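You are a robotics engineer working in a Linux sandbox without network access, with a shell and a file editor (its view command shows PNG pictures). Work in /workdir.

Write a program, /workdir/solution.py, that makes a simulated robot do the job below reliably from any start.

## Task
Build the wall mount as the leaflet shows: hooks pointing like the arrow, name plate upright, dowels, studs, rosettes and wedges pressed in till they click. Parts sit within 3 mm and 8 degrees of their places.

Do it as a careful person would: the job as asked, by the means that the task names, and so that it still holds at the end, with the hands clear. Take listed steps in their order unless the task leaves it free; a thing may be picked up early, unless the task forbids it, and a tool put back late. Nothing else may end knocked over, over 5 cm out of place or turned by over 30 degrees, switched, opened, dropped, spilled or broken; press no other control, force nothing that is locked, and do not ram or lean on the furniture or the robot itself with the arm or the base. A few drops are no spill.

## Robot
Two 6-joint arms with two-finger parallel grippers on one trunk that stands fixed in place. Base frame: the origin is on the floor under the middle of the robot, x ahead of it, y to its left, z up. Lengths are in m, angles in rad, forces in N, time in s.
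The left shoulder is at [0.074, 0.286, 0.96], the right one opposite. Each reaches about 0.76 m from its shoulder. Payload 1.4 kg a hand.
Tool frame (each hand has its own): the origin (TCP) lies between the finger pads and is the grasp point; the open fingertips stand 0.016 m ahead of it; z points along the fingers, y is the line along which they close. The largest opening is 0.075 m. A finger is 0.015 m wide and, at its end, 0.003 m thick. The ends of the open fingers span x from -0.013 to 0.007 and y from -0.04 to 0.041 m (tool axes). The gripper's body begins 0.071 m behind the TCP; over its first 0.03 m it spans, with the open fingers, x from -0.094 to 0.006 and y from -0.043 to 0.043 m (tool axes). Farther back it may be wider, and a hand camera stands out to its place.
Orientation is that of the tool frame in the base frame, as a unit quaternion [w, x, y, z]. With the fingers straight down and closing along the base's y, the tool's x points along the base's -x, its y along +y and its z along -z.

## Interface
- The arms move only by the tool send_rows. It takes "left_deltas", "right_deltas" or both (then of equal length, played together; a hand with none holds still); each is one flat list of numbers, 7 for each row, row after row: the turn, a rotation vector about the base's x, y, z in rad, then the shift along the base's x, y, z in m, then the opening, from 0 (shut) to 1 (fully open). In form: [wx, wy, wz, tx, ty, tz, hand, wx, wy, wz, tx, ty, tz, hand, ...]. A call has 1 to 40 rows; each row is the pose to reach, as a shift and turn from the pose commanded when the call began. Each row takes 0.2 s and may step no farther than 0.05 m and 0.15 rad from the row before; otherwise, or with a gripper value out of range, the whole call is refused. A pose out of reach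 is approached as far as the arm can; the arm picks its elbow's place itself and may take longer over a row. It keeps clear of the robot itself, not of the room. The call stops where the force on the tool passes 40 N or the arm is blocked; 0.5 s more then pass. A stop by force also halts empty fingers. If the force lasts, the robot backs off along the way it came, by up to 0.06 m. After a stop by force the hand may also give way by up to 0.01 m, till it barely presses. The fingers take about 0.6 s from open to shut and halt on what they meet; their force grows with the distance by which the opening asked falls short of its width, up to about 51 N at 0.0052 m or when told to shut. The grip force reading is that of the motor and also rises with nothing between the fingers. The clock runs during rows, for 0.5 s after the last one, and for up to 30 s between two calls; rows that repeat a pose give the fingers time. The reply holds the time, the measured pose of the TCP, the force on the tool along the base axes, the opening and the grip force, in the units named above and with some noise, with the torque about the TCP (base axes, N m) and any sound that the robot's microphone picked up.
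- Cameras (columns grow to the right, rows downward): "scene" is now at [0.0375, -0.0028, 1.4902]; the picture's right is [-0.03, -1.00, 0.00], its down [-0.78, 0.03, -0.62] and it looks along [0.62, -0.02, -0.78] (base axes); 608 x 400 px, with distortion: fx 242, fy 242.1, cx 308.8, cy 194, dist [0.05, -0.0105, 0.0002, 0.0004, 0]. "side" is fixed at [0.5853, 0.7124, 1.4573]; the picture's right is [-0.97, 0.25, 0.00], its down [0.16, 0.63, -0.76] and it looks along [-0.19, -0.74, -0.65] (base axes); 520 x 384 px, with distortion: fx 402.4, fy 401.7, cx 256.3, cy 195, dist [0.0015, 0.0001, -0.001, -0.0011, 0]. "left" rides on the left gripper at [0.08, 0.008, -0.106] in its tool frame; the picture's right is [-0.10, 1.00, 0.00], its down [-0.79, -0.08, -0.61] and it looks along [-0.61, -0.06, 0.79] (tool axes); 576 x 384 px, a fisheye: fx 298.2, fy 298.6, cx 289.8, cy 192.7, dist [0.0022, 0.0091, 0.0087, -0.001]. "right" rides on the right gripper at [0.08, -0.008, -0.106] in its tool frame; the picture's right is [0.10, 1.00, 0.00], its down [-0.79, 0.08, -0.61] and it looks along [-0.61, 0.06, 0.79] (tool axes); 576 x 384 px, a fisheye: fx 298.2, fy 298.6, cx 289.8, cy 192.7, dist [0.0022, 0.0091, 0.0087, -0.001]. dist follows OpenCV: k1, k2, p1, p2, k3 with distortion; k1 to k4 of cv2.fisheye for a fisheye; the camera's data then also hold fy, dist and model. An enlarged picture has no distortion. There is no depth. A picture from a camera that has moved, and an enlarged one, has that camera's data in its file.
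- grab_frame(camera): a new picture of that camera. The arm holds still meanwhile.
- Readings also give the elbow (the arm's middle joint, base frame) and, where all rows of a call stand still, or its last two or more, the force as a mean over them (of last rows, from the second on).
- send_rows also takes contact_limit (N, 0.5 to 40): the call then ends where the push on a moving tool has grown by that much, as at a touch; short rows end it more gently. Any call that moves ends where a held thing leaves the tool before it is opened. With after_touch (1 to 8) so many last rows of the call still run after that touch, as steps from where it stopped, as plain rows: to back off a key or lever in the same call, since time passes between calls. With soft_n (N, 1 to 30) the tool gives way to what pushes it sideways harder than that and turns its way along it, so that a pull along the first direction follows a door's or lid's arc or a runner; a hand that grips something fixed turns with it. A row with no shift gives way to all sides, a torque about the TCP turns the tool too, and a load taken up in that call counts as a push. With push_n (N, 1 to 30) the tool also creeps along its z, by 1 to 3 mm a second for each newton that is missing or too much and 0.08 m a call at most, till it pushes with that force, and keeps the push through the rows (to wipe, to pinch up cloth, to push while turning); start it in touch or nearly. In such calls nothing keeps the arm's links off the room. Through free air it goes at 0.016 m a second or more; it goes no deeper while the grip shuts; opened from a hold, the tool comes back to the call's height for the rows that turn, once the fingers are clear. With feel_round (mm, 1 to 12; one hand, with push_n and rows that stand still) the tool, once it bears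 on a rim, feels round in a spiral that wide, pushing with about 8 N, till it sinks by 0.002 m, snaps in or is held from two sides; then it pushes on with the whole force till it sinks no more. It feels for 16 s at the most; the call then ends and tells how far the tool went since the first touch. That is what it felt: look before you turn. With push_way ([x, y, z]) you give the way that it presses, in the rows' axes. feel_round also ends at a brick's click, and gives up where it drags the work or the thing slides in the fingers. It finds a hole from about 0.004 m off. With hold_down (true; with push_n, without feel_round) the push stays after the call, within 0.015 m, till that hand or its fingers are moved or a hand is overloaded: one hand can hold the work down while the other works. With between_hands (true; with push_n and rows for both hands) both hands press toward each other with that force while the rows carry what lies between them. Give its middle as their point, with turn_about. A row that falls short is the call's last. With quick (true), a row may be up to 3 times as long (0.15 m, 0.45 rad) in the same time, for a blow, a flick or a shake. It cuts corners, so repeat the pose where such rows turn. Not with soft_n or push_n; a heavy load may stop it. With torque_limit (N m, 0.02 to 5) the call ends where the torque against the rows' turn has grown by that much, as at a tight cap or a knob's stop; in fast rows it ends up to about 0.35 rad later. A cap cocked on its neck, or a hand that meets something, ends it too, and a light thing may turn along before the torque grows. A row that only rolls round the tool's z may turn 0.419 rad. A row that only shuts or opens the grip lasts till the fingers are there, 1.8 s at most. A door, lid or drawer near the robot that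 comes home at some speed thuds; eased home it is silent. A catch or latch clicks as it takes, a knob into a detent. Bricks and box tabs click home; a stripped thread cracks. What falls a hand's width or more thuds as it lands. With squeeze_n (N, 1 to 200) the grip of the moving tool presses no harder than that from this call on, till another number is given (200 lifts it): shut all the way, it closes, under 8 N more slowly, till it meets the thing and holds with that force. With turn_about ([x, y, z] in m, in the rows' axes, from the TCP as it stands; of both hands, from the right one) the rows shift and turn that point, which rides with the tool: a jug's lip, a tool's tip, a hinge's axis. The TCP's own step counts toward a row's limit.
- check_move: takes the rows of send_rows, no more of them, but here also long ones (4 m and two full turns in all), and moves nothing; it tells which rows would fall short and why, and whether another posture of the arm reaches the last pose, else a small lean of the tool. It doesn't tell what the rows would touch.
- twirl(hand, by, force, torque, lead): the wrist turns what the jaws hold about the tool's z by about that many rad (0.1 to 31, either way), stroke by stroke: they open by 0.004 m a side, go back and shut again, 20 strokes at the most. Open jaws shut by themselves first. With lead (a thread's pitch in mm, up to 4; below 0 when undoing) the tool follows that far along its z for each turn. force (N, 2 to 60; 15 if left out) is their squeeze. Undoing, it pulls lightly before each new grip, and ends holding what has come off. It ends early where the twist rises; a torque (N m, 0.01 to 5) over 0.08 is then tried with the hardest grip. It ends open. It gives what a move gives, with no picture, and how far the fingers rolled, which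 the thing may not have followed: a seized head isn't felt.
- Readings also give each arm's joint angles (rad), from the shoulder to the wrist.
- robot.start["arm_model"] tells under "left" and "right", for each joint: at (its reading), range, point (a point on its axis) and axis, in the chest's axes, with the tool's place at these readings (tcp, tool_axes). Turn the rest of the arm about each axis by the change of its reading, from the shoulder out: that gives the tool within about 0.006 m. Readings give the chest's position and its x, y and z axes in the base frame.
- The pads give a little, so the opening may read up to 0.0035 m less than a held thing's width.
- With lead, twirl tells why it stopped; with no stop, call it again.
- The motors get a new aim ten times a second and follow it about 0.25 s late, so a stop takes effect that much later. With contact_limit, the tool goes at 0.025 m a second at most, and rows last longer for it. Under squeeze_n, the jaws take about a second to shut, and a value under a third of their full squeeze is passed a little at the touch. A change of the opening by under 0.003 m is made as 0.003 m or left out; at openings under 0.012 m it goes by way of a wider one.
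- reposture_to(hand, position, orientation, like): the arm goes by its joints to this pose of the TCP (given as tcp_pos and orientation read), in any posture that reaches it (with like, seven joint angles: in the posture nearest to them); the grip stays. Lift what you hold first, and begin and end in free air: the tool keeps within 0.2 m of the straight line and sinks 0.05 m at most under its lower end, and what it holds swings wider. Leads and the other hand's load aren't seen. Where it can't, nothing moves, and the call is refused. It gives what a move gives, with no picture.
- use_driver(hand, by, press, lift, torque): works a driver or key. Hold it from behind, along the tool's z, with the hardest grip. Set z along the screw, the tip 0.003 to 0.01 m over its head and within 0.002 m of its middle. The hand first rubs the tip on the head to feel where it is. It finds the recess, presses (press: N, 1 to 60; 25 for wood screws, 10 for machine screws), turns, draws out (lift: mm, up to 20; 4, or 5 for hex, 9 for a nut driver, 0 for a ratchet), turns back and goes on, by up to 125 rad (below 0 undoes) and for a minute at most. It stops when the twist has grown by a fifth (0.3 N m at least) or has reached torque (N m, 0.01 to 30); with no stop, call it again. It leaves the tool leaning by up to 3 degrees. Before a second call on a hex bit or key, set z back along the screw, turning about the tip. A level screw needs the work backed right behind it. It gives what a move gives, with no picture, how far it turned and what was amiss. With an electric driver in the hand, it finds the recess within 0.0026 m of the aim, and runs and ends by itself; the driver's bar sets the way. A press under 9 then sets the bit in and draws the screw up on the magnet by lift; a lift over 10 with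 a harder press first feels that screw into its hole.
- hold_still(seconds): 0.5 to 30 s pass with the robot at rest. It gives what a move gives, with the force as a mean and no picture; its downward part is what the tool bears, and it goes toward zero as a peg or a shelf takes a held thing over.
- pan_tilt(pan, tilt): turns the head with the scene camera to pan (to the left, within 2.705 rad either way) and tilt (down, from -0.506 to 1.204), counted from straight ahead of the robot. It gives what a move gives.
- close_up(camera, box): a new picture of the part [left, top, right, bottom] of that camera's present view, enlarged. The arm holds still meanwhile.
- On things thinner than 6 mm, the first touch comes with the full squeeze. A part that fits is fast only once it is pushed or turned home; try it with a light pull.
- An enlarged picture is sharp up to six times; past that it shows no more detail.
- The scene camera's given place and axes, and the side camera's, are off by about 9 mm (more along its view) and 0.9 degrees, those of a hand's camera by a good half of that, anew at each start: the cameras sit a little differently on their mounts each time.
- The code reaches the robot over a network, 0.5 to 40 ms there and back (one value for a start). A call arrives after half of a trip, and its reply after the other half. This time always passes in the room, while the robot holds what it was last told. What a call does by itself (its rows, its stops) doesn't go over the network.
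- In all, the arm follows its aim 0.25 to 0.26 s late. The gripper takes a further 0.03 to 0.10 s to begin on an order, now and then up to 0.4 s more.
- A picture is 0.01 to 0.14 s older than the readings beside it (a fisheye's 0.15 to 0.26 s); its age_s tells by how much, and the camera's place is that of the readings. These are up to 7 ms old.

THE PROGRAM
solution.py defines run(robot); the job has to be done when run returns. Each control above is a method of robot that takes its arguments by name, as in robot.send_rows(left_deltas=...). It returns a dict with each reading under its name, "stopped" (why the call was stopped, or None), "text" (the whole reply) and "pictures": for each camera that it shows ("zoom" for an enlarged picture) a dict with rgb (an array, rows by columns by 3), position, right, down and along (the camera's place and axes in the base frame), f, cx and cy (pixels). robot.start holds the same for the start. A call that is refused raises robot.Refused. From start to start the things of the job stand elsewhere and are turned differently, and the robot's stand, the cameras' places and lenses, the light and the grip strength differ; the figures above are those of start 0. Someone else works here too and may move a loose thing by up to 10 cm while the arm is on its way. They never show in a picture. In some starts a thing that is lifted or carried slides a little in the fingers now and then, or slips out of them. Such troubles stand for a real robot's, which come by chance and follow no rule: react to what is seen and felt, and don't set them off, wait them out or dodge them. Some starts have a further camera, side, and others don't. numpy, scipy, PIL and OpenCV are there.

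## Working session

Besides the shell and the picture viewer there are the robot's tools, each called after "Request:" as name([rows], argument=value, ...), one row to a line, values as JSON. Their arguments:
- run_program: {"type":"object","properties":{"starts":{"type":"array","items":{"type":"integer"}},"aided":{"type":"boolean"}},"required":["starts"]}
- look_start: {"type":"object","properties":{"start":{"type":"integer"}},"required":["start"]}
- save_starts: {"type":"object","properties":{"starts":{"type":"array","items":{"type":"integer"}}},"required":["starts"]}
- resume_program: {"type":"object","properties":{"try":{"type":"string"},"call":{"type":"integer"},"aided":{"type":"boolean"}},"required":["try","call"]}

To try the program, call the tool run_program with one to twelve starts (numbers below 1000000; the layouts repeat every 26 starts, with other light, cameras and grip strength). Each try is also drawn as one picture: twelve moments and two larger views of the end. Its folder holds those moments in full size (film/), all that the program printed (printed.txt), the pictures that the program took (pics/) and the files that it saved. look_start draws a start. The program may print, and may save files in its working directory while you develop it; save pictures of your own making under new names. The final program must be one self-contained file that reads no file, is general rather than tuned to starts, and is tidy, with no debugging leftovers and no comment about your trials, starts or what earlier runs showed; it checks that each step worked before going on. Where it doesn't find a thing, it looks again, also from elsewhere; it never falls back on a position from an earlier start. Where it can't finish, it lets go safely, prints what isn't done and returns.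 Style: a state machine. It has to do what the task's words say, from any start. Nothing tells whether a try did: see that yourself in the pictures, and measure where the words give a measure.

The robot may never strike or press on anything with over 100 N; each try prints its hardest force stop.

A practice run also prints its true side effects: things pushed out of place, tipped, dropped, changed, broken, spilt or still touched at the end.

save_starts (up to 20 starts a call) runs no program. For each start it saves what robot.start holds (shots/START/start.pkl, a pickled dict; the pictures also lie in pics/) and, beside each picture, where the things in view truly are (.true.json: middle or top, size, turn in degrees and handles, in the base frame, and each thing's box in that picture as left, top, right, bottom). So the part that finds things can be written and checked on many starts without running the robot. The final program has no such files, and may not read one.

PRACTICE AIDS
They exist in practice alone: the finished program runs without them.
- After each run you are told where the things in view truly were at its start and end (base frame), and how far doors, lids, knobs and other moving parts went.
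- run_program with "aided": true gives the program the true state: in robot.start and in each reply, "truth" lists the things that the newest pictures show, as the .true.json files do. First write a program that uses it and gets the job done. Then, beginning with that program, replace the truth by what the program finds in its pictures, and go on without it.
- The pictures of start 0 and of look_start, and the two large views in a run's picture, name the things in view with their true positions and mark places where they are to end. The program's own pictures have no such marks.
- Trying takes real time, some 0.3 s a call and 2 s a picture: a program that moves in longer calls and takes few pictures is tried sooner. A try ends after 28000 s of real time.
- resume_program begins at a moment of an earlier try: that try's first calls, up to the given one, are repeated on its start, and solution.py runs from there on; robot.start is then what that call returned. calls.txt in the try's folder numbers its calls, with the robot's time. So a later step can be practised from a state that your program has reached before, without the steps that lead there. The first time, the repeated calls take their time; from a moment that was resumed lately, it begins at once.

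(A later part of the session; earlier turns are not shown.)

```bash
cd /workdir; grep -n "heard" runs/01[4-9]_start*/log.txt | grep -o "heard: [a-z ,]*" | sort | uniq -c; grep -n "heard: .*pop" runs/01[4-9]_start*/log.txt | cut -c1-220; ./tr 019 2>/dev/null | cut -c1-200 | sed -n 1,90p
```

```text
      1 heard: pop
    249 heard: snap
      1 heard: thud, thud
runs/019_start62/log.txt:1172:  #462 t654 left 11  at [-0.4  9.1 53.5] F [0.4, -0.5, -0.8] gap 30.7/58 heard: pop
--- 019_start53
175 CARRY batten SAY carry: the right hand did not get through: stopped in row 9 (right hand): the held thing left the tool; the commanded pose is now the measured one
177 RECOVER batten SAY The batten has left the fingers.
240 CHECK plate SAY The plate is off its place.
359 ENTER rosette BLOCKED
374 ENTER rosette BLOCKED
464 ALIGN hook SAY align: the hook does not show in the fingers as it should
466 RECOVER hook release at [-144.    0.    0.] +65/-90 False
471 ALIGN hook release at [-145.072   -4.       0.   ] +56/-120 False
476 ALIGN hook SAY align: the hook does not show in the fingers as it should
478 RECOVER hook release at [ -96. -212.    0.] +56/-90 False
483 ALIGN hook SAY align: the hook does not show in the fingers as it should
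592 GRASP wedge SAY grasp: the fingers stay 22 mm short of their place on the wedge
690 GRASP wedge SAY grasp: the fingers stay 42 mm short of their place on the wedge
705 GRASP wedge SAY grasp: the fingers stay 25 mm short of their place on the wedge
720 GRASP wedge SAY grasp: the fingers stay 42 mm short of their place on the wedge
735 GRASP wedge SAY grasp: the fingers stay 43 mm short of their place on the wedge
750 GRASP wedge SAY grasp: the fingers stay 42 mm short of their place on the wedge
765 GRASP wedge SAY grasp: the fingers stay 43 mm short of their place on the wedge
780 GRASP wedge SAY grasp: the fingers stay 42 mm short of their place on the wedge
795 GRASP wedge SAY grasp: the fingers stay 20 mm short of their place on the wedge
810 GRASP wedge SAY grasp: the fingers stay 43 mm short of their place on the wedge
825 GRASP wedge SAY grasp: the fingers stay 42 mm short of their place on the wedge
840 GRASP wedge SAY grasp: the fingers stay 44 mm short of their place on the wedge
855 GRASP wedge SAY grasp: the fingers stay 41 mm short of their place on the wedge
870 GRASP wedge SAY grasp: the fingers stay 42 mm short of their place on the wedge
875 PLAN None GIVE UP wedge
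878 FINISH None SAY Not done: 1 x wedge
--- 019_start55
46 ENTER dowel BLOCKED
395 CARRY hook SAY carry: the right hand did not get through: stopped in row 12 (right hand): the held thing left the tool; the commanded pose is now the measured one
397 RECOVER hook SAY The hook has left the fingers.
457 ALIGN hook SAY align: the hook does not show in the fingers as it should
459 RECOVER hook release at [-79.572 254.311   9.53 ] -26/-120 False
464 ALIGN hook SAY align: the hook does not show in the fingers as it should
466 RECOVER hook release at [-56.   215.     9.53] -26/90 False
471 ALIGN hook SAY align: the hook does not show in the fingers as it should
738 FINISH None SAY Done.
--- 019_start56
253 GRASP stud SAY grasp: the fingers stay 4 mm short of their place on the stud
633 FINISH None SAY Done.
--- 019_start57
121 ENTER dowel BLOCKED
245 CHECK plate SAY The plate is off its place.
367 ENTER rosette BLOCKED
377 ENTER rosette BLOCKED
770 CHECK wedge SAY The wedge is not where it was taken to be.
779 CHECK wedge SAY The wedge is not where it was taken to be.
788 CHECK wedge SAY The wedge is not where it was taken to be.
797 CHECK wedge SAY The wedge is not where it was taken to be.
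806 CHECK wedge SAY The wedge is not where it was taken to be.
817 DRAG wedge SAY No hand can take the wedge as it lies.
819 FINISH wedge SAY Not done: 1 x wedge
--- 019_start59
220 APPROACH plate SAY The plate is not where it was taken to be.
340 ENTER rosette BLOCKED
424 APPROACH hook SAY approach: the hook has moved
452 ALIGN hook release at [-160.   -0.    0.] +56/0 False
683 FINISH None SAY Done.
--- 019_start62
51 ENTER dowel BLOCKED
63 ENTER dowel BLOCKED
78 ENTER dowel BLOCKED
166 ENTER dowel BLOCKED
181 ENTER dowel BLOCKED
309 ENTER stud BLOCKED
347 ALIGN stud SAY align: the hand or the stud met something on the way down
349 RECOVER stud release at [-158.   90.    2.] -30/45 False
352 CARRY stud SAY carry: the left hand did not get through: stopped in row 5 (left hand): the force on the tool passed its limit at 40 N (the readings are from after the
354 RECOVER stud release at [-158.   90.    2.] -30/45 False
359 ALIGN stud release at [-158.   90.    2.] -35/45 False
383 CHECK plate SAY The plate is off its place.
433 ALIGN stud SAY align: the hand or the stud met something on the way down
435 RECOVER stud release at [-158.   90.    2.] -25/30 False
438 CARRY stud SAY carry: the left hand did not get through: stopped in row 4 (left hand): the force on the tool passed its limit at 40 N (the readings are from after the
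440 RECOVER stud release at [-158.   90.    2.] -25/30 False
464 CHECK plate SAY The plate is off its place.
602 PUSH hook SAY push: the hook stops short
604 RECOVER hook release at [-160.   -0.    0.] +19/0 False
932 FINISH None SAY Done.
```

```bash
cd /workdir; n=$(grep -n "^== PRESS" runs/019_start57/log.txt | tail -1 | cut -d: -f1); W=170 ./lg 019_start57 "NR>=$n && !/lag|look|grab_frame|close_up/" | head -90
```

```text
(no output)
```

```bash
cd /workdir; cat src/55_finding.py
```

```text
# ---------------------------------------------------------------- finding the parts

# Tones are log(red / green), log(blue / green) and log(green) under white light: their means and spreads.
TONES = {name: np.array(tone, np.float32) for name, tone in {
    "mat": ((-0.79, 0.72, -1.57), (0.12, 0.12, 0.45)), "table": ((-0.3, 0.37, -0.9), (0.08, 0.07, 0.45)),
    "board": ((0.03, -0.08, -0.05), (0.07, 0.12, 0.2)), "wood": ((0.0, -0.1, -1.2), (0.16, 0.22, 0.8)),
    "pale": ((-0.12, 0.04, -0.9), (0.17, 0.13, 0.9)), "walnut": ((0.2, 0.05, -2.5), (0.17, 0.15, 0.6)),
    "slate": ((-0.1, 0.3, -2.4), (0.16, 0.16, 0.55)), "brass": ((0.25, -0.95, -1.7), (0.22, 0.4, 1.0)),
    "red": ((1.3, -0.15, -3.0), (0.35, 0.25, 0.7))}.items()}
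GROUNDS = ("table", "mat", "board", "wood")
COLOURS = ("pale", "walnut", "slate", "brass", "red")
WAYS = 8
LETTERS = "MY PROPS"
Guess = namedtuple("Guess", "score pose")


def best_first(guesses):
    return sorted(guesses, key=lambda guess: -guess.score)


def tone_match(tones, mean, spread):
    """The log-likelihood of each tone."""
    return -0.5 * (((tones - mean) / spread) ** 2).sum(-1) - np.log(spread).sum()


class Evidence:
    """What a view straight down tells at each spot: how likely each colour of part is, which edges run there, and
    whether it has changed since an earlier view from the same place."""
    GRAIN = 1.2 * MM

    def __init__(self, view, covers, earlier=None):
        self.view = view
        self.zoom = view.eye[2] / view.focal[0] / self.GRAIN
        small = cv2.resize(view.light, None, fx=self.zoom, fy=self.zoom, interpolation=cv2.INTER_AREA)
        light = np.log(small + 0.004)
        tones = np.stack([light[..., 0] - light[..., 1], light[..., 2] - light[..., 1], light[..., 1]], -1)
        self.shown = cv2.erode((small.max(2) > 0).astype(np.uint8), np.ones((5, 5), np.uint8)) > 0
        for shape, T in covers:
            self.shown &= ~self.covered(shape, T)
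        self.ground = self.grounds()
        plain = int(((self.ground == 1) & self.shown).sum() > 2000)
        tones -= np.median(tones[(self.ground == plain) & self.shown], axis=0) - TONES[GROUNDS[plain]][0]
        usual = np.max([self.ground_match(tones, k) for k in range(len(GROUNDS))], axis=0)
        matches = {colour: tone_match(tones, *TONES[colour]) for colour in COLOURS}
        self.likely = {}
        for colour in COLOURS:
            rival = np.max([usual] + [matches[c] for c in COLOURS if c != colour], axis=0)
            self.likely[colour] = sum(share * np.tanh((matches[colour] - np.maximum(other, -4)) / 3)
                                      for share, other in ((0.65, usual), (0.35, rival)))
        self.likely["slate"] = np.maximum(self.likely["slate"], self.likely["brass"])
        self.light = np.log(small + 0.03)
        self.steps = self.edge_strengths(self.light)
        self.changed = np.zeros(self.shown.shape, np.float32) if earlier is None else self.changes(earlier)
        table, arrow = np.zeros((2, *self.shown.shape), np.uint8)
        self.paint(table, box_corners(TABLE_TOP[:2], (-TABLE_TOP[2], TABLE_TOP[2]), [TABLE]), 1)
        self.paint(arrow, np.c_[ARROW, np.full(3, BOARD)], 1)
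        self.free = {kind: self.shown & (table > 0) for kind in KINDS}
        self.take_out(arrow > 0, flat=True)

    def changes(self, earlier):
        step = cv2.GaussianBlur(self.light - earlier, (0, 0), 0.8)
        drift = median_filter(step[::8, ::8], (15, 15, 1))
        step = np.linalg.norm(step - cv2.resize(drift, step.shape[1::-1]), axis=2)
        return np.tanh(step / (3 * np.median(step) + 0.03) - 1)

    def take_out(self, spots, flat):
        """Notes that a known thing shows at these spots. If it is dark and flat, a small part may yet lie on it."""
        for kind, free in self.free.items():
            if not flat or kind in (BATTEN, PLATE):
                free &= ~spots
            elif kind.colour in ("walnut", "brass"):
                free &= ~spots | (self.changed > 0)

    def pixels(self, points):
        return (self.view.project(points) + 0.5) * self.zoom - 0.5

    def paint(self, canvas, corners, value):
        hull = cv2.convexHull((np.clip(self.pixels(corners), -4000, 4000) * 8).round().astype(np.int32))
        cv2.fillConvexPoly(canvas, hull, value, shift=3)

    def grounds(self):
        """Which of GROUNDS each spot shows where no part stands."""
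        ground = np.zeros(self.shown.shape, np.uint8)
        self.paint(ground, TRAY.solids[0].corners, 1)
        for solid in TRAY.solids[1:]:
            self.paint(ground, solid.corners, 3)
        for solid in TRAY.solids[1:]:
            self.paint(ground, solid.corners[solid.corners[:, 2] > MM], 2)
        for mouth in TRAY.mouths:
            self.paint(ground, mouth, 3)
        return ground

    def ground_match(self, tones, index):
        """How well each tone suits one of GROUNDS, whose tint is taken from the spots around."""
        mean, spread = TONES[GROUNDS[index]]
        region = (self.ground == index) & self.shown
        few = tones[::4, ::4]
        local = np.broadcast_to(mean, few.shape)
        for width in (2.5, 1.5):
            weight = (region[::4, ::4] * np.exp(-0.5 * (((few - local) / spread / width) ** 2).sum(-1)))[..., None]
            sums = cv2.GaussianBlur(np.dstack([few * weight, weight]).astype(np.float32), (0, 0), 12)
            local = (sums[..., :3] + 0.003 * mean) / (sums[..., 3:] + 0.003)
        local = cv2.resize(local, region.shape[::-1])
        shade = np.clip(tones[..., 2] - local[..., 2], -0.6, 0)
        local[..., 2] += shade
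        near = cv2.dilate(region.astype(np.uint8), np.ones((3, 3), np.uint8)) > 0
        return np.where(near, tone_match(tones, local, spread * np.float32((1, 1, 0.6))) + 2 * shade, -20)

    @staticmethod
    def edge_strengths(light):
        right, down = (cv2.Sobel(light, cv2.CV_32F, *way, scale=1 / 8) for way in ((1, 0), (0, 1)))
        xx, xy, yy = (right * right).sum(2), (right * down).sum(2), (down * down).sum(2)
        steps = []
        for angle in np.arange(WAYS) * np.pi / WAYS:
            c, s = np.float32(np.cos(angle)), np.float32(np.sin(angle))
            across = c * c * xx + 2 * c * s * xy + s * s * yy
            beside = np.zeros((3, 3), np.uint8)
            beside[1 + round(s), 1 + round(c)] = beside[1 - round(s), 1 - round(c)] = 1
            ridge = (across >= cv2.dilate(across, beside)) * across / (across + 3 * (xx + yy - across) + 0.07 ** 2)
            near = cv2.dilate(ridge, None)
            steps.append(np.max([ridge, 0.85 * near, 0.4 * cv2.dilate(near, None)], axis=0))
        return np.array(steps)

    def covered(self, shape, T):
        """The spots that a thing covers."""
        covered = np.zeros(self.shown.shape, np.uint8)
        for solid in shape.solids:
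            self.paint(covered, apply(T, solid.corners), 1)
        return cv2.dilate(covered, None) > 0

    def newly_likely(self, kind):
        return np.clip(self.likely[kind.colour] + np.where(self.changed > 0, 0.9, 0.4) * self.changed, -1, 1)

    def spots(self, kind, count):
        """Points of the mat's plane over which the kind's colour shows most."""
        width = kind.shape.size / 5 / self.GRAIN
        amount, edges = (cv2.GaussianBlur(layer * self.free[kind], (0, 0), width)
                         for layer in (np.maximum(self.newly_likely(kind), 0), self.steps.max(0)))
        amount *= np.minimum(edges / 0.3, 1)
        found = []
        for _ in range(count):
            _, most, _, (column, row) = cv2.minMaxLoc(amount)
            if most < 0.08:
                break
            cv2.circle(amount, (column, row), int(width * 2.5), 0, -1)
            offset = ((np.array([column, row]) + 0.5) / self.zoom - 0.5 - self.view.middle) * self.zoom * self.GRAIN
            found.append(np.r_[self.view.eye[:2] - offset[::-1], 0])
        return found

    def stencil(self, kind, T, others=()):
        """Points on the edges of a part, within it and around it, with the layer that tests each and its weight."""
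        line = outline(self.view, kind.shape, T, others)
        every = slice(None, None, len(line.points) // 70 + 1)
        points, out, contour = line.points[every], line.out[every], line.contour[every]
        across = self.pixels(points + out * 1e-4) - self.pixels(points)
        ways = np.round(np.arctan2(across[:, 1], across[:, 0]) / np.pi * WAYS).astype(int) % WAYS
        groups = [(points, ways, 1.0), ((points - out * 2.4 * MM)[contour], WAYS, 0.45),
                  (0.4 * points[contour][::2] + 0.6 * apply(T, kind.shape.middle), WAYS, 0.25),
                  ((points + out * 2.8 * MM)[contour], WAYS + 1, 0.5)]
        return (np.vstack([p for p, _, _ in groups]), np.concatenate([np.broadcast_to(k, len(p)) for p, k, _ in groups]),
                np.concatenate([np.full(len(p), weight / (len(p) + 3)) for p, _, weight in groups]))

    def layers(self, kind, new=False):
        """The layers that test a stencil; a new part is expected where the view has changed."""
        likely = self.likely[kind.colour]
        inside = self.newly_likely(kind) if new else likely
        return np.concatenate([self.steps - 0.3, [inside, -np.maximum(likely, 0)]]) * self.free[kind]

    def scores(self, layers, stencil, shifts):
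        """How well a stencil fits, for each pair of these shifts along x and along y."""
        points, layer, weight = stencil
        _, rows, columns = layers.shape
        moves = -np.outer(self.view.eye[2] / (self.view.eye[2] - points[:, 2]), shifts) / self.GRAIN
        column, row = (np.clip(start[:, None] + moves + 0.5, 0, size - 1).astype(np.int32)
                       for start, size in zip(self.pixels(points).T, (columns, rows)))
        index = ((layer[:, None] * rows + row) * columns)[:, :, None] + column[:, None, :]
        return np.tensordot(weight.astype(np.float32), layers.take(index), 1)

    def best_shift(self, kind, layers, T, shifts):
        """The score and the pose of the best shift of this pose."""
        scores = self.scores(layers, self.stencil(kind, T), shifts)
        i, j = np.unravel_index(scores.argmax(), scores.shape)
        return Guess(scores[i, j], shifted(T, (shifts[i], shifts[j], 0)))

    def guesses(self, kind, rests, layers, spot, level):
        """Near a spot, for each of these ways to rest: the best pose, and the best that faces elsewhere."""
        size, eye = kind.shape.size, self.view.eye
        step = max(self.GRAIN, size / 40)
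        spread = np.array([cv2.dilate(layer, None, iterations=int(step / self.GRAIN / 2)) for layer in layers])
        found = []
        for rest in rests:
            height = level + apply(rest.pose, kind.shape.middle)[2]
            x, y, _ = spot + (eye - spot) * height / eye[2]
            yaws = np.linspace(0, rest.period, int(rest.period * size / step / 7) + 1, endpoint=False)
            rough = best_first(self.best_shift(kind, spread, flat_pose(x, y, level, yaw) @ rest.pose,
                                               np.arange(-16, 17) * step) for yaw in yaws)
            elsewhere = [guess for guess in rough if apart(guess.pose, rough[0].pose)[1] > 2] if rest.period > 4 else []
            turns = np.linspace(-0.6, 0.6, 5) * rest.period / len(yaws) if rest.period else [0]
            for _, T in rough[:1] + elsewhere[:1]:
                poses = [nudged(T, np.r_[0, 0, 0, 0, 0, turn], apply(T, kind.shape.middle)) for turn in turns]
                found += best_first(self.best_shift(kind, layers, U, np.linspace(-2, 2, 13) * step) for U in poses)[:1]
        return best_first(found)


def read_label(view, T):
    """The name plate's pose, turned as its label shows; and how clearly the letters tell their way up."""
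    letters = np.zeros((60, 400), np.uint8)
    cv2.putText(letters, LETTERS, (0, 50), cv2.FONT_HERSHEY_TRIPLEX, 2, 255, 4)
    x, y, wide, high = cv2.boundingRect(letters)
    letters = np.pad(cv2.resize(letters[y:y + high, x:x + wide], (148, 20), interpolation=cv2.INTER_AREA), 6)
    letters = cv2.GaussianBlur(letters.astype(np.float32), (0, 0), 2)
    if T[2, 2] < 0:
        T = T @ pose(EZ * 9 * MM, rotation(EY * np.pi))
    spots = box_corners(np.arange(24, -25, -1) * MM / 4, np.arange(85, -86, -1) * MM / 4, [9 * MM])
    label = sample(view.blurred(0.5), view.project(apply(T, spots))).reshape(49, 171, 3)
    rim = sample(view.blurred(0.5), view.project(apply(T, box_corners((-0.009, 0.009), (-0.034, 0.034), [9 * MM]))))
    if np.median(label[..., 0]) < 2 * np.median(rim[:, 0]):
        return T @ pose(EZ * 9 * MM, rotation(EY * np.pi)), 0.0
    upright, turned = (cv2.matchTemplate(-label[::way, ::way, 1], letters, cv2.TM_CCOEFF_NORMED).max()
                       for way in (1, -1))
    return T @ flat_pose(0, 0, 0, 0 if upright > turned else np.pi), abs(upright - turned)


def likely_moves(shift, rise, tilt, turn):
    return np.diag([shift, shift, rise, tilt, tilt, turn])


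def footings(kind, T, eye, relief):
    """The poses that look like T from the eye and in which the part stands on something."""
    ray = apply(T, kind.shape.middle) - eye
    lowest = apply(T, kind.shape.corners)[:, 2].min()
    poses = shifted(T, np.outer(np.arange(TABLE - MM, 40 * MM, 0.5 * MM) - lowest, ray / ray[2]))
    miss = np.abs(relief.clearance(apply(poses, kind.shape.skin)))
    dips = (miss < 2 * MM) & (miss <= np.r_[miss[1:], 1]) & (miss < np.r_[1, miss[:-1]])
    return poses[dips][:3]


def overhang(kind, T, relief):
    """How far the part's middle lies beyond the points on which it stands."""
    points = apply(T, kind.shape.skin)
    heights = points[:, 2] - relief.at(points)
    touching = cv2.convexHull(points[heights < heights.min() + 2 * MM, :2].astype(np.float32))
    return max(0.0, -cv2.pointPolygonTest(touching, tuple(apply(T, kind.shape.middle)[:2]), True))


def looks_the_same(part, T):
    far, turn = apart(alike(part.kind, T), part.pose)
    return ((far < 5 * MM) & (turn < 20 * DEG)).any()


class Finder:
    """Finds and checks parts in a view straight down. The doubts are parts that a closer look did not bear out;
    the places are those in which a part may be found besides its seats."""

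    def __init__(self, view, known, covers, doubts=(), earlier=None, places=()):
        self.view, self.doubts, self.places, self.evidence = view, doubts, places, Evidence(view, covers, earlier)
        self.covers = [(TRAY, np.eye(4)), *covers]
        self.parts = []
        for part in known:
            self.accept(part)

    def accept(self, part):
        self.parts.append(part)
        self.evidence.take_out(self.evidence.covered(part.kind.shape, part.pose), part.kind in (BATTEN, PLATE))

    def hiding(self, kind, T):
        """The things that may hide a part at this pose."""
        middle = apply(T, kind.shape.middle)
        return self.covers + shapes_of(part for part in self.parts if np.linalg.norm(part.middle - middle) < 0.2)

    def share_shown(self, kind, T):
        points = outline(self.view, kind.shape, T, self.hiding(kind, T)).points
        shown = sample(self.evidence.shown.astype(np.uint8), self.evidence.pixels(points)).sum()
        return shown / len(kind.shape.seen_from(apply(inverse(T), self.view.eye)))

    def confirm(self, part):
        """How well the view bears a part out where it was last seen; None if that spot is hidden."""
        if self.share_shown(part.kind, part.pose) < 0.45:
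            return None
        return self.rate(part.kind, part.pose, self.evidence.layers(part.kind)).merit

    def unchanged(self, part):
        """Whether the view shows the same as the earlier one where the part is."""
        return sample(self.evidence.changed, self.evidence.pixels(part.skin)).mean() < -0.2

    def rate(self, kind, T, layers, relief=None):
        """The part fitted to the picture from this pose on, with its merit; with a relief, it is stood on that."""
        others = self.hiding(kind, T)
        moves, doubt = likely_moves(0.5 * MM, 1e-5, 1 * DEG, 2 * DEG), 0.0
        if relief is not None:
            uneven = overhang(kind, T, relief) > 2 * MM or np.ptp(relief.at(apply(T, kind.shape.skin))) > 5 * MM
            moves = likely_moves(3 * MM, 1e-5, (8 if uneven and abs(T[2, 2]) < 0.99 else 0.3) * DEG, 8 * DEG)
        T, support = fit_pose([self.view], kind.shape, T, moves, others, (3 * MM, 1.5 * MM))
        if relief is not None:
            T = min([*footings(kind, T, self.view.eye, relief)] or [T], key=lambda U: apart(U, T)[0])
            doubt = abs(relief.clearance(apply(T, kind.shape.skin))) * 30 + overhang(kind, T, relief) * 20
            doubt = min(doubt, 0.3) + (0.1 if T[2, 2] > 0.99 else 0.2)
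        score = self.evidence.scores(layers, self.evidence.stencil(kind, T, others), np.zeros(1))[0, 0]
        doubt += 0.2 * sum(other.kind is kind and looks_the_same(other, T) for other in self.doubts)
        shown = min(1.0, 1.6 * self.share_shown(kind, T))
        return Part(kind, T, (score + support.mean()) * shown - 0.3 - doubt)

    def best_near(self, kind, rests, spot, layers, relief):
        level = np.median(BARE_TRAY.at(spot + box_corners(*[np.linspace(-0.02, 0.02, 5)] * 2, [0])))
        guesses = self.evidence.guesses(kind, rests, layers, spot, level)
        rated = [self.rate(kind, U, layers, relief) for score, T in guesses if score > max(0, guesses[0].score - 0.3)
                 for U in [*footings(kind, T, self.view.eye, relief)] or [T]]
        seats = [*kind.seats, *(place.pose for place in self.places if place.kind is kind)]
        rated += [self.rate(kind, T, layers) for T in seats if np.linalg.norm(T[:3, 3] - spot) < 0.05]
        best = max(rated, key=lambda part: part.merit, default=Part(kind, np.eye(4), -1))
        if kind is PLATE and abs(best.pose[2, 2]) > 0.7:
            best.pose, clear = read_label(self.view, best.pose)
            log("label", clear)  # dev
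        return best

    def find(self, kind, count, least, hints=()):
        """Takes up to so many further parts of a kind into self.parts; it looks at the hinted points in any case."""
        relief, eye = BARE_TRAY.plus(shapes_of(self.parts)).grown(-1), self.view.eye
        hints = [eye + (hint - eye) * eye[2] / (eye[2] - hint[2]) for hint in hints]
        tried = []
        for _ in range(count):
            layers = self.evidence.layers(kind, new=True)
            for spot in hints + self.evidence.spots(kind, count + 6):
                if any(part.merit > 0.85 for _, part in tried):
                    break
                if all(np.linalg.norm(spot - other) > kind.shape.size / 5 for other, _ in tried):
                    tried.append((spot, self.best_near(kind, kind.rests, spot, layers, relief)))
            tried.sort(key=lambda entry: -entry[1].merit)
            found = [part for _, part in tried]
            if found and found[0].merit < 0.75:
                found += [self.best_near(kind, kind.leans, spot, layers, relief) for spot, _ in tried[:2]]
            best = max(found, key=lambda part: part.merit, default=None)
            log("   ", kind.name, [round(float(p.merit), 2) for p in found])  # dev
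            if best is None or best.merit < least:
                return
            self.accept(best)
            hints = []
            tried = [(spot, part) for spot, part in tried if np.linalg.norm(part.middle - best.middle) > kind.shape.size]
```

```bash
cd /workdir; cat lg; W=190 ./lg 019_start57 "NR>=745" | head -80
```

```text
#!/bin/bash
# lg RUN [awk range]: the log without the call lines
d=$(ls -d /workdir/runs/${1} /workdir/runs/${1}* 2>/dev/null | head -1); grep -v -E "^  #[0-9]+ (grab_frame|close_up)|^     lag|^look|^    [a-z]+ \[" $d/log.txt | { if [ -z "$A" ]; then grep -v -E "^  #[0-9]+ t.*gap [0-9./-]+$"; else cat; fi; } | awk "${2:-1}" | cut -c1-${W:-200}
plan left 4.282 width 18.0 ('+41/-0', 7.0, array([-145.9,   -1.3,    0.4])) ('+40/-0', 4.5, array([ 28.5, -75. ,  28. ])) grip [-12.95   -0.     40.969]
== APPROACH wedge 2355 s, cpu 210, 463 MB
refit wedge [-0.4 0.1 0.3 | -0.1 -0.0 -0.3] 0.823 at [-146.3   -1.3    0.7]
refit wedge [-0.0 0.1 -0.1 | -0.0 -0.1 -0.1] 0.916 at [-146.3   -1.2    0.7]
== GRASP wedge 2367 s, cpu 211, 463 MB
miss [-2.8 -1.1 0.5 | 0.1 0.1 0.1]
miss [-0.4 -1.0 -0.0 | 0.1 0.0 -0.3]
== CARRY wedge 2376 s, cpu 212, 463 MB
== ALIGN wedge 2382 s, cpu 212, 463 MB
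held [-0.1 -0.0 0.0 | -0.2 -0.1 -0.5] 0.945 0.985 moved at [ 18.8 -76.1  75. ] axis [-0.2  0.2]
miss [-9.1 -0.2 39.0 | -0.2 -0.2 0.6]
held hidden 0.0 at [ 29.  -76.2  38.7]
miss [1.1 -0.3 2.7 | -0.2 -0.3 0.1]
held hidden 0.0 at [ 27.7 -76.7  34.8]
miss [-0.2 -0.8 -1.2 | -0.0 0.0 0.1]
== ENTER wedge 2399 s, cpu 212, 463 MB
held hidden 0.0 at [ 27.3 -75.7  27.8]
== RELEASE wedge 2406 s, cpu 212, 463 MB
== PRESS wedge 2408 s, cpu 212, 463 MB
press left +36/-80 [ 17.747 -74.352  70.062]
miss [-0.9 -0.8 0.1 | -0.0 0.2 0.1]
miss [-0.2 -0.2 -0.7 | -0.0 0.1 0.1]
  #914 t1331 left 6  at [ 19.4 -74.1  95.7] F [0.6, -0.1, -0.7] gap 7.6/0 stopped in row 3 (left hand): the held thing left the tool; the commanded pose is now the measured one
== CHECK wedge 2465 s, cpu 214, 463 MB
refit wedge [-0.5 0.1 2.6 | -0.3 1.0 -1.0] 0.236 at [ 28.  -74.9  30.4]
SAY The wedge is not where it was taken to be.
== SURVEY wedge 2471 s, cpu 217, 463 MB
tray at [0.3 0.2 0.0 | 0.0 0.0 -0.0] 0.742
found wedge 1.042 [ 34.7 -92.4  51. ] [ 0. -0.  1.] 89.917
== PLAN None 2489 s, cpu 220, 467 MB
== EXAMINE wedge 2489 s, cpu 220, 467 MB
examine right +40/15 [  -0.723 -101.917  118.097]
== CHECK wedge 2495 s, cpu 220, 467 MB
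refit wedge [-1.6 -5.3 -0.1 | -0.2 -0.3 0.5] 0.239 at [ 33.2 -97.7  32.9]
SAY The wedge is not where it was taken to be.
== SURVEY wedge 2499 s, cpu 221, 467 MB
tray at [0.3 0.2 0.0 | 0.0 0.0 -0.0] 0.743
found wedge 1.038 [ 41.9 -92.4  42.8] [-1.    0.02 -0.04] -91.213
== PLAN None 2508 s, cpu 224, 467 MB
== EXAMINE wedge 2508 s, cpu 224, 467 MB
examine right +40/15 [   6.423 -101.931  109.924]
== CHECK wedge 2513 s, cpu 224, 467 MB
refit wedge [6.8 -6.7 1.1 | 7.7 -3.2 -1.0] 0.352 at [ 66.7 -99.6  44.8]
SAY The wedge is not where it was taken to be.
== SURVEY wedge 2517 s, cpu 226, 467 MB
tray at [0.3 0.2 0.0 | 0.0 0.0 -0.0] 0.742
found wedge 1.046 [ 27.7 -92.4  51. ] [-0. -0.  1.] 90.01
== PLAN None 2528 s, cpu 230, 467 MB
== EXAMINE wedge 2528 s, cpu 230, 467 MB
examine left +40/-0 [ -9.061 -92.399 118.098]
== CHECK wedge 2533 s, cpu 230, 467 MB
refit wedge [-1.0 3.8 36.0 | 0.1 179.8 -1.3] 0.301 at [ 26.6 -88.6  69. ]
SAY The wedge is not where it was taken to be.
== SURVEY wedge 2538 s, cpu 232, 467 MB
tray at [0.3 0.2 0.0 | 0.0 0.0 -0.0] 0.743
found wedge 0.984 [ 41.  -92.6  42.3] [1.   0.03 0.04] 91.501
== PLAN None 2547 s, cpu 235, 467 MB
== EXAMINE wedge 2547 s, cpu 235, 467 MB
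examine right +40/15 [   5.532 -102.131  109.366]
== CHECK wedge 2552 s, cpu 235, 467 MB
refit wedge [37.3 -3.2 0.0 | -0.5 9.0 179.2] 0.307 at [ 60.3 -96.3  41.7]
SAY The wedge is not where it was taken to be.
== SURVEY wedge 2557 s, cpu 237, 467 MB
tray at [0.3 0.2 0.0 | 0.0 0.0 -0.0] 0.742
found wedge 0.98 [ 41.8 -92.4  51. ] [ 0. -0.  1.] 90.252
== PLAN None 2567 s, cpu 241, 467 MB
== EXAMINE wedge 2567 s, cpu 241, 467 MB
examine right +40/30 [   9.999 -110.781  118.096]
== CHECK wedge 2573 s, cpu 241, 467 MB
refit wedge [0.4 9.6 0.1 | 0.9 1.0 -10.6] 0.409 at [ 42.2 -82.8  33.1]
== PLAN wedge 2576 s, cpu 242, 467 MB
== DRAG wedge 2576 s, cpu 242, 467 MB
SAY No hand can take the wedge as it lies.
== FINISH wedge 2588 s, cpu 254, 467 MB
SAY Not done: 1 x wedge
```

```bash
cd /workdir; ls runs/019_start57/dbg | tail -14; python3 - <<'E'
import cv2,glob,numpy as np
fs=sorted(glob.glob('/workdir/runs/019_start57/dbg/*refit*'))[-6:]
ims=[cv2.resize(cv2.imread(f),(480,320)) for f in fs]
cv2.imwrite('/workdir/v/a.png',np.vstack([np.hstack(ims[:3]),np.hstack(ims[3:])]))
E
```

```text
0922_stock.jpg
0925_refit.jpg
0925_stock.jpg
0931_stock.jpg
0934_refit.jpg
0934_stock.jpg
0940_stock.jpg
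0943_refit.jpg
0943_stock.jpg
0949_stock.jpg
0952_refit.jpg
0952_stock.jpg
0958_stock.jpg
0961_refit.jpg
```

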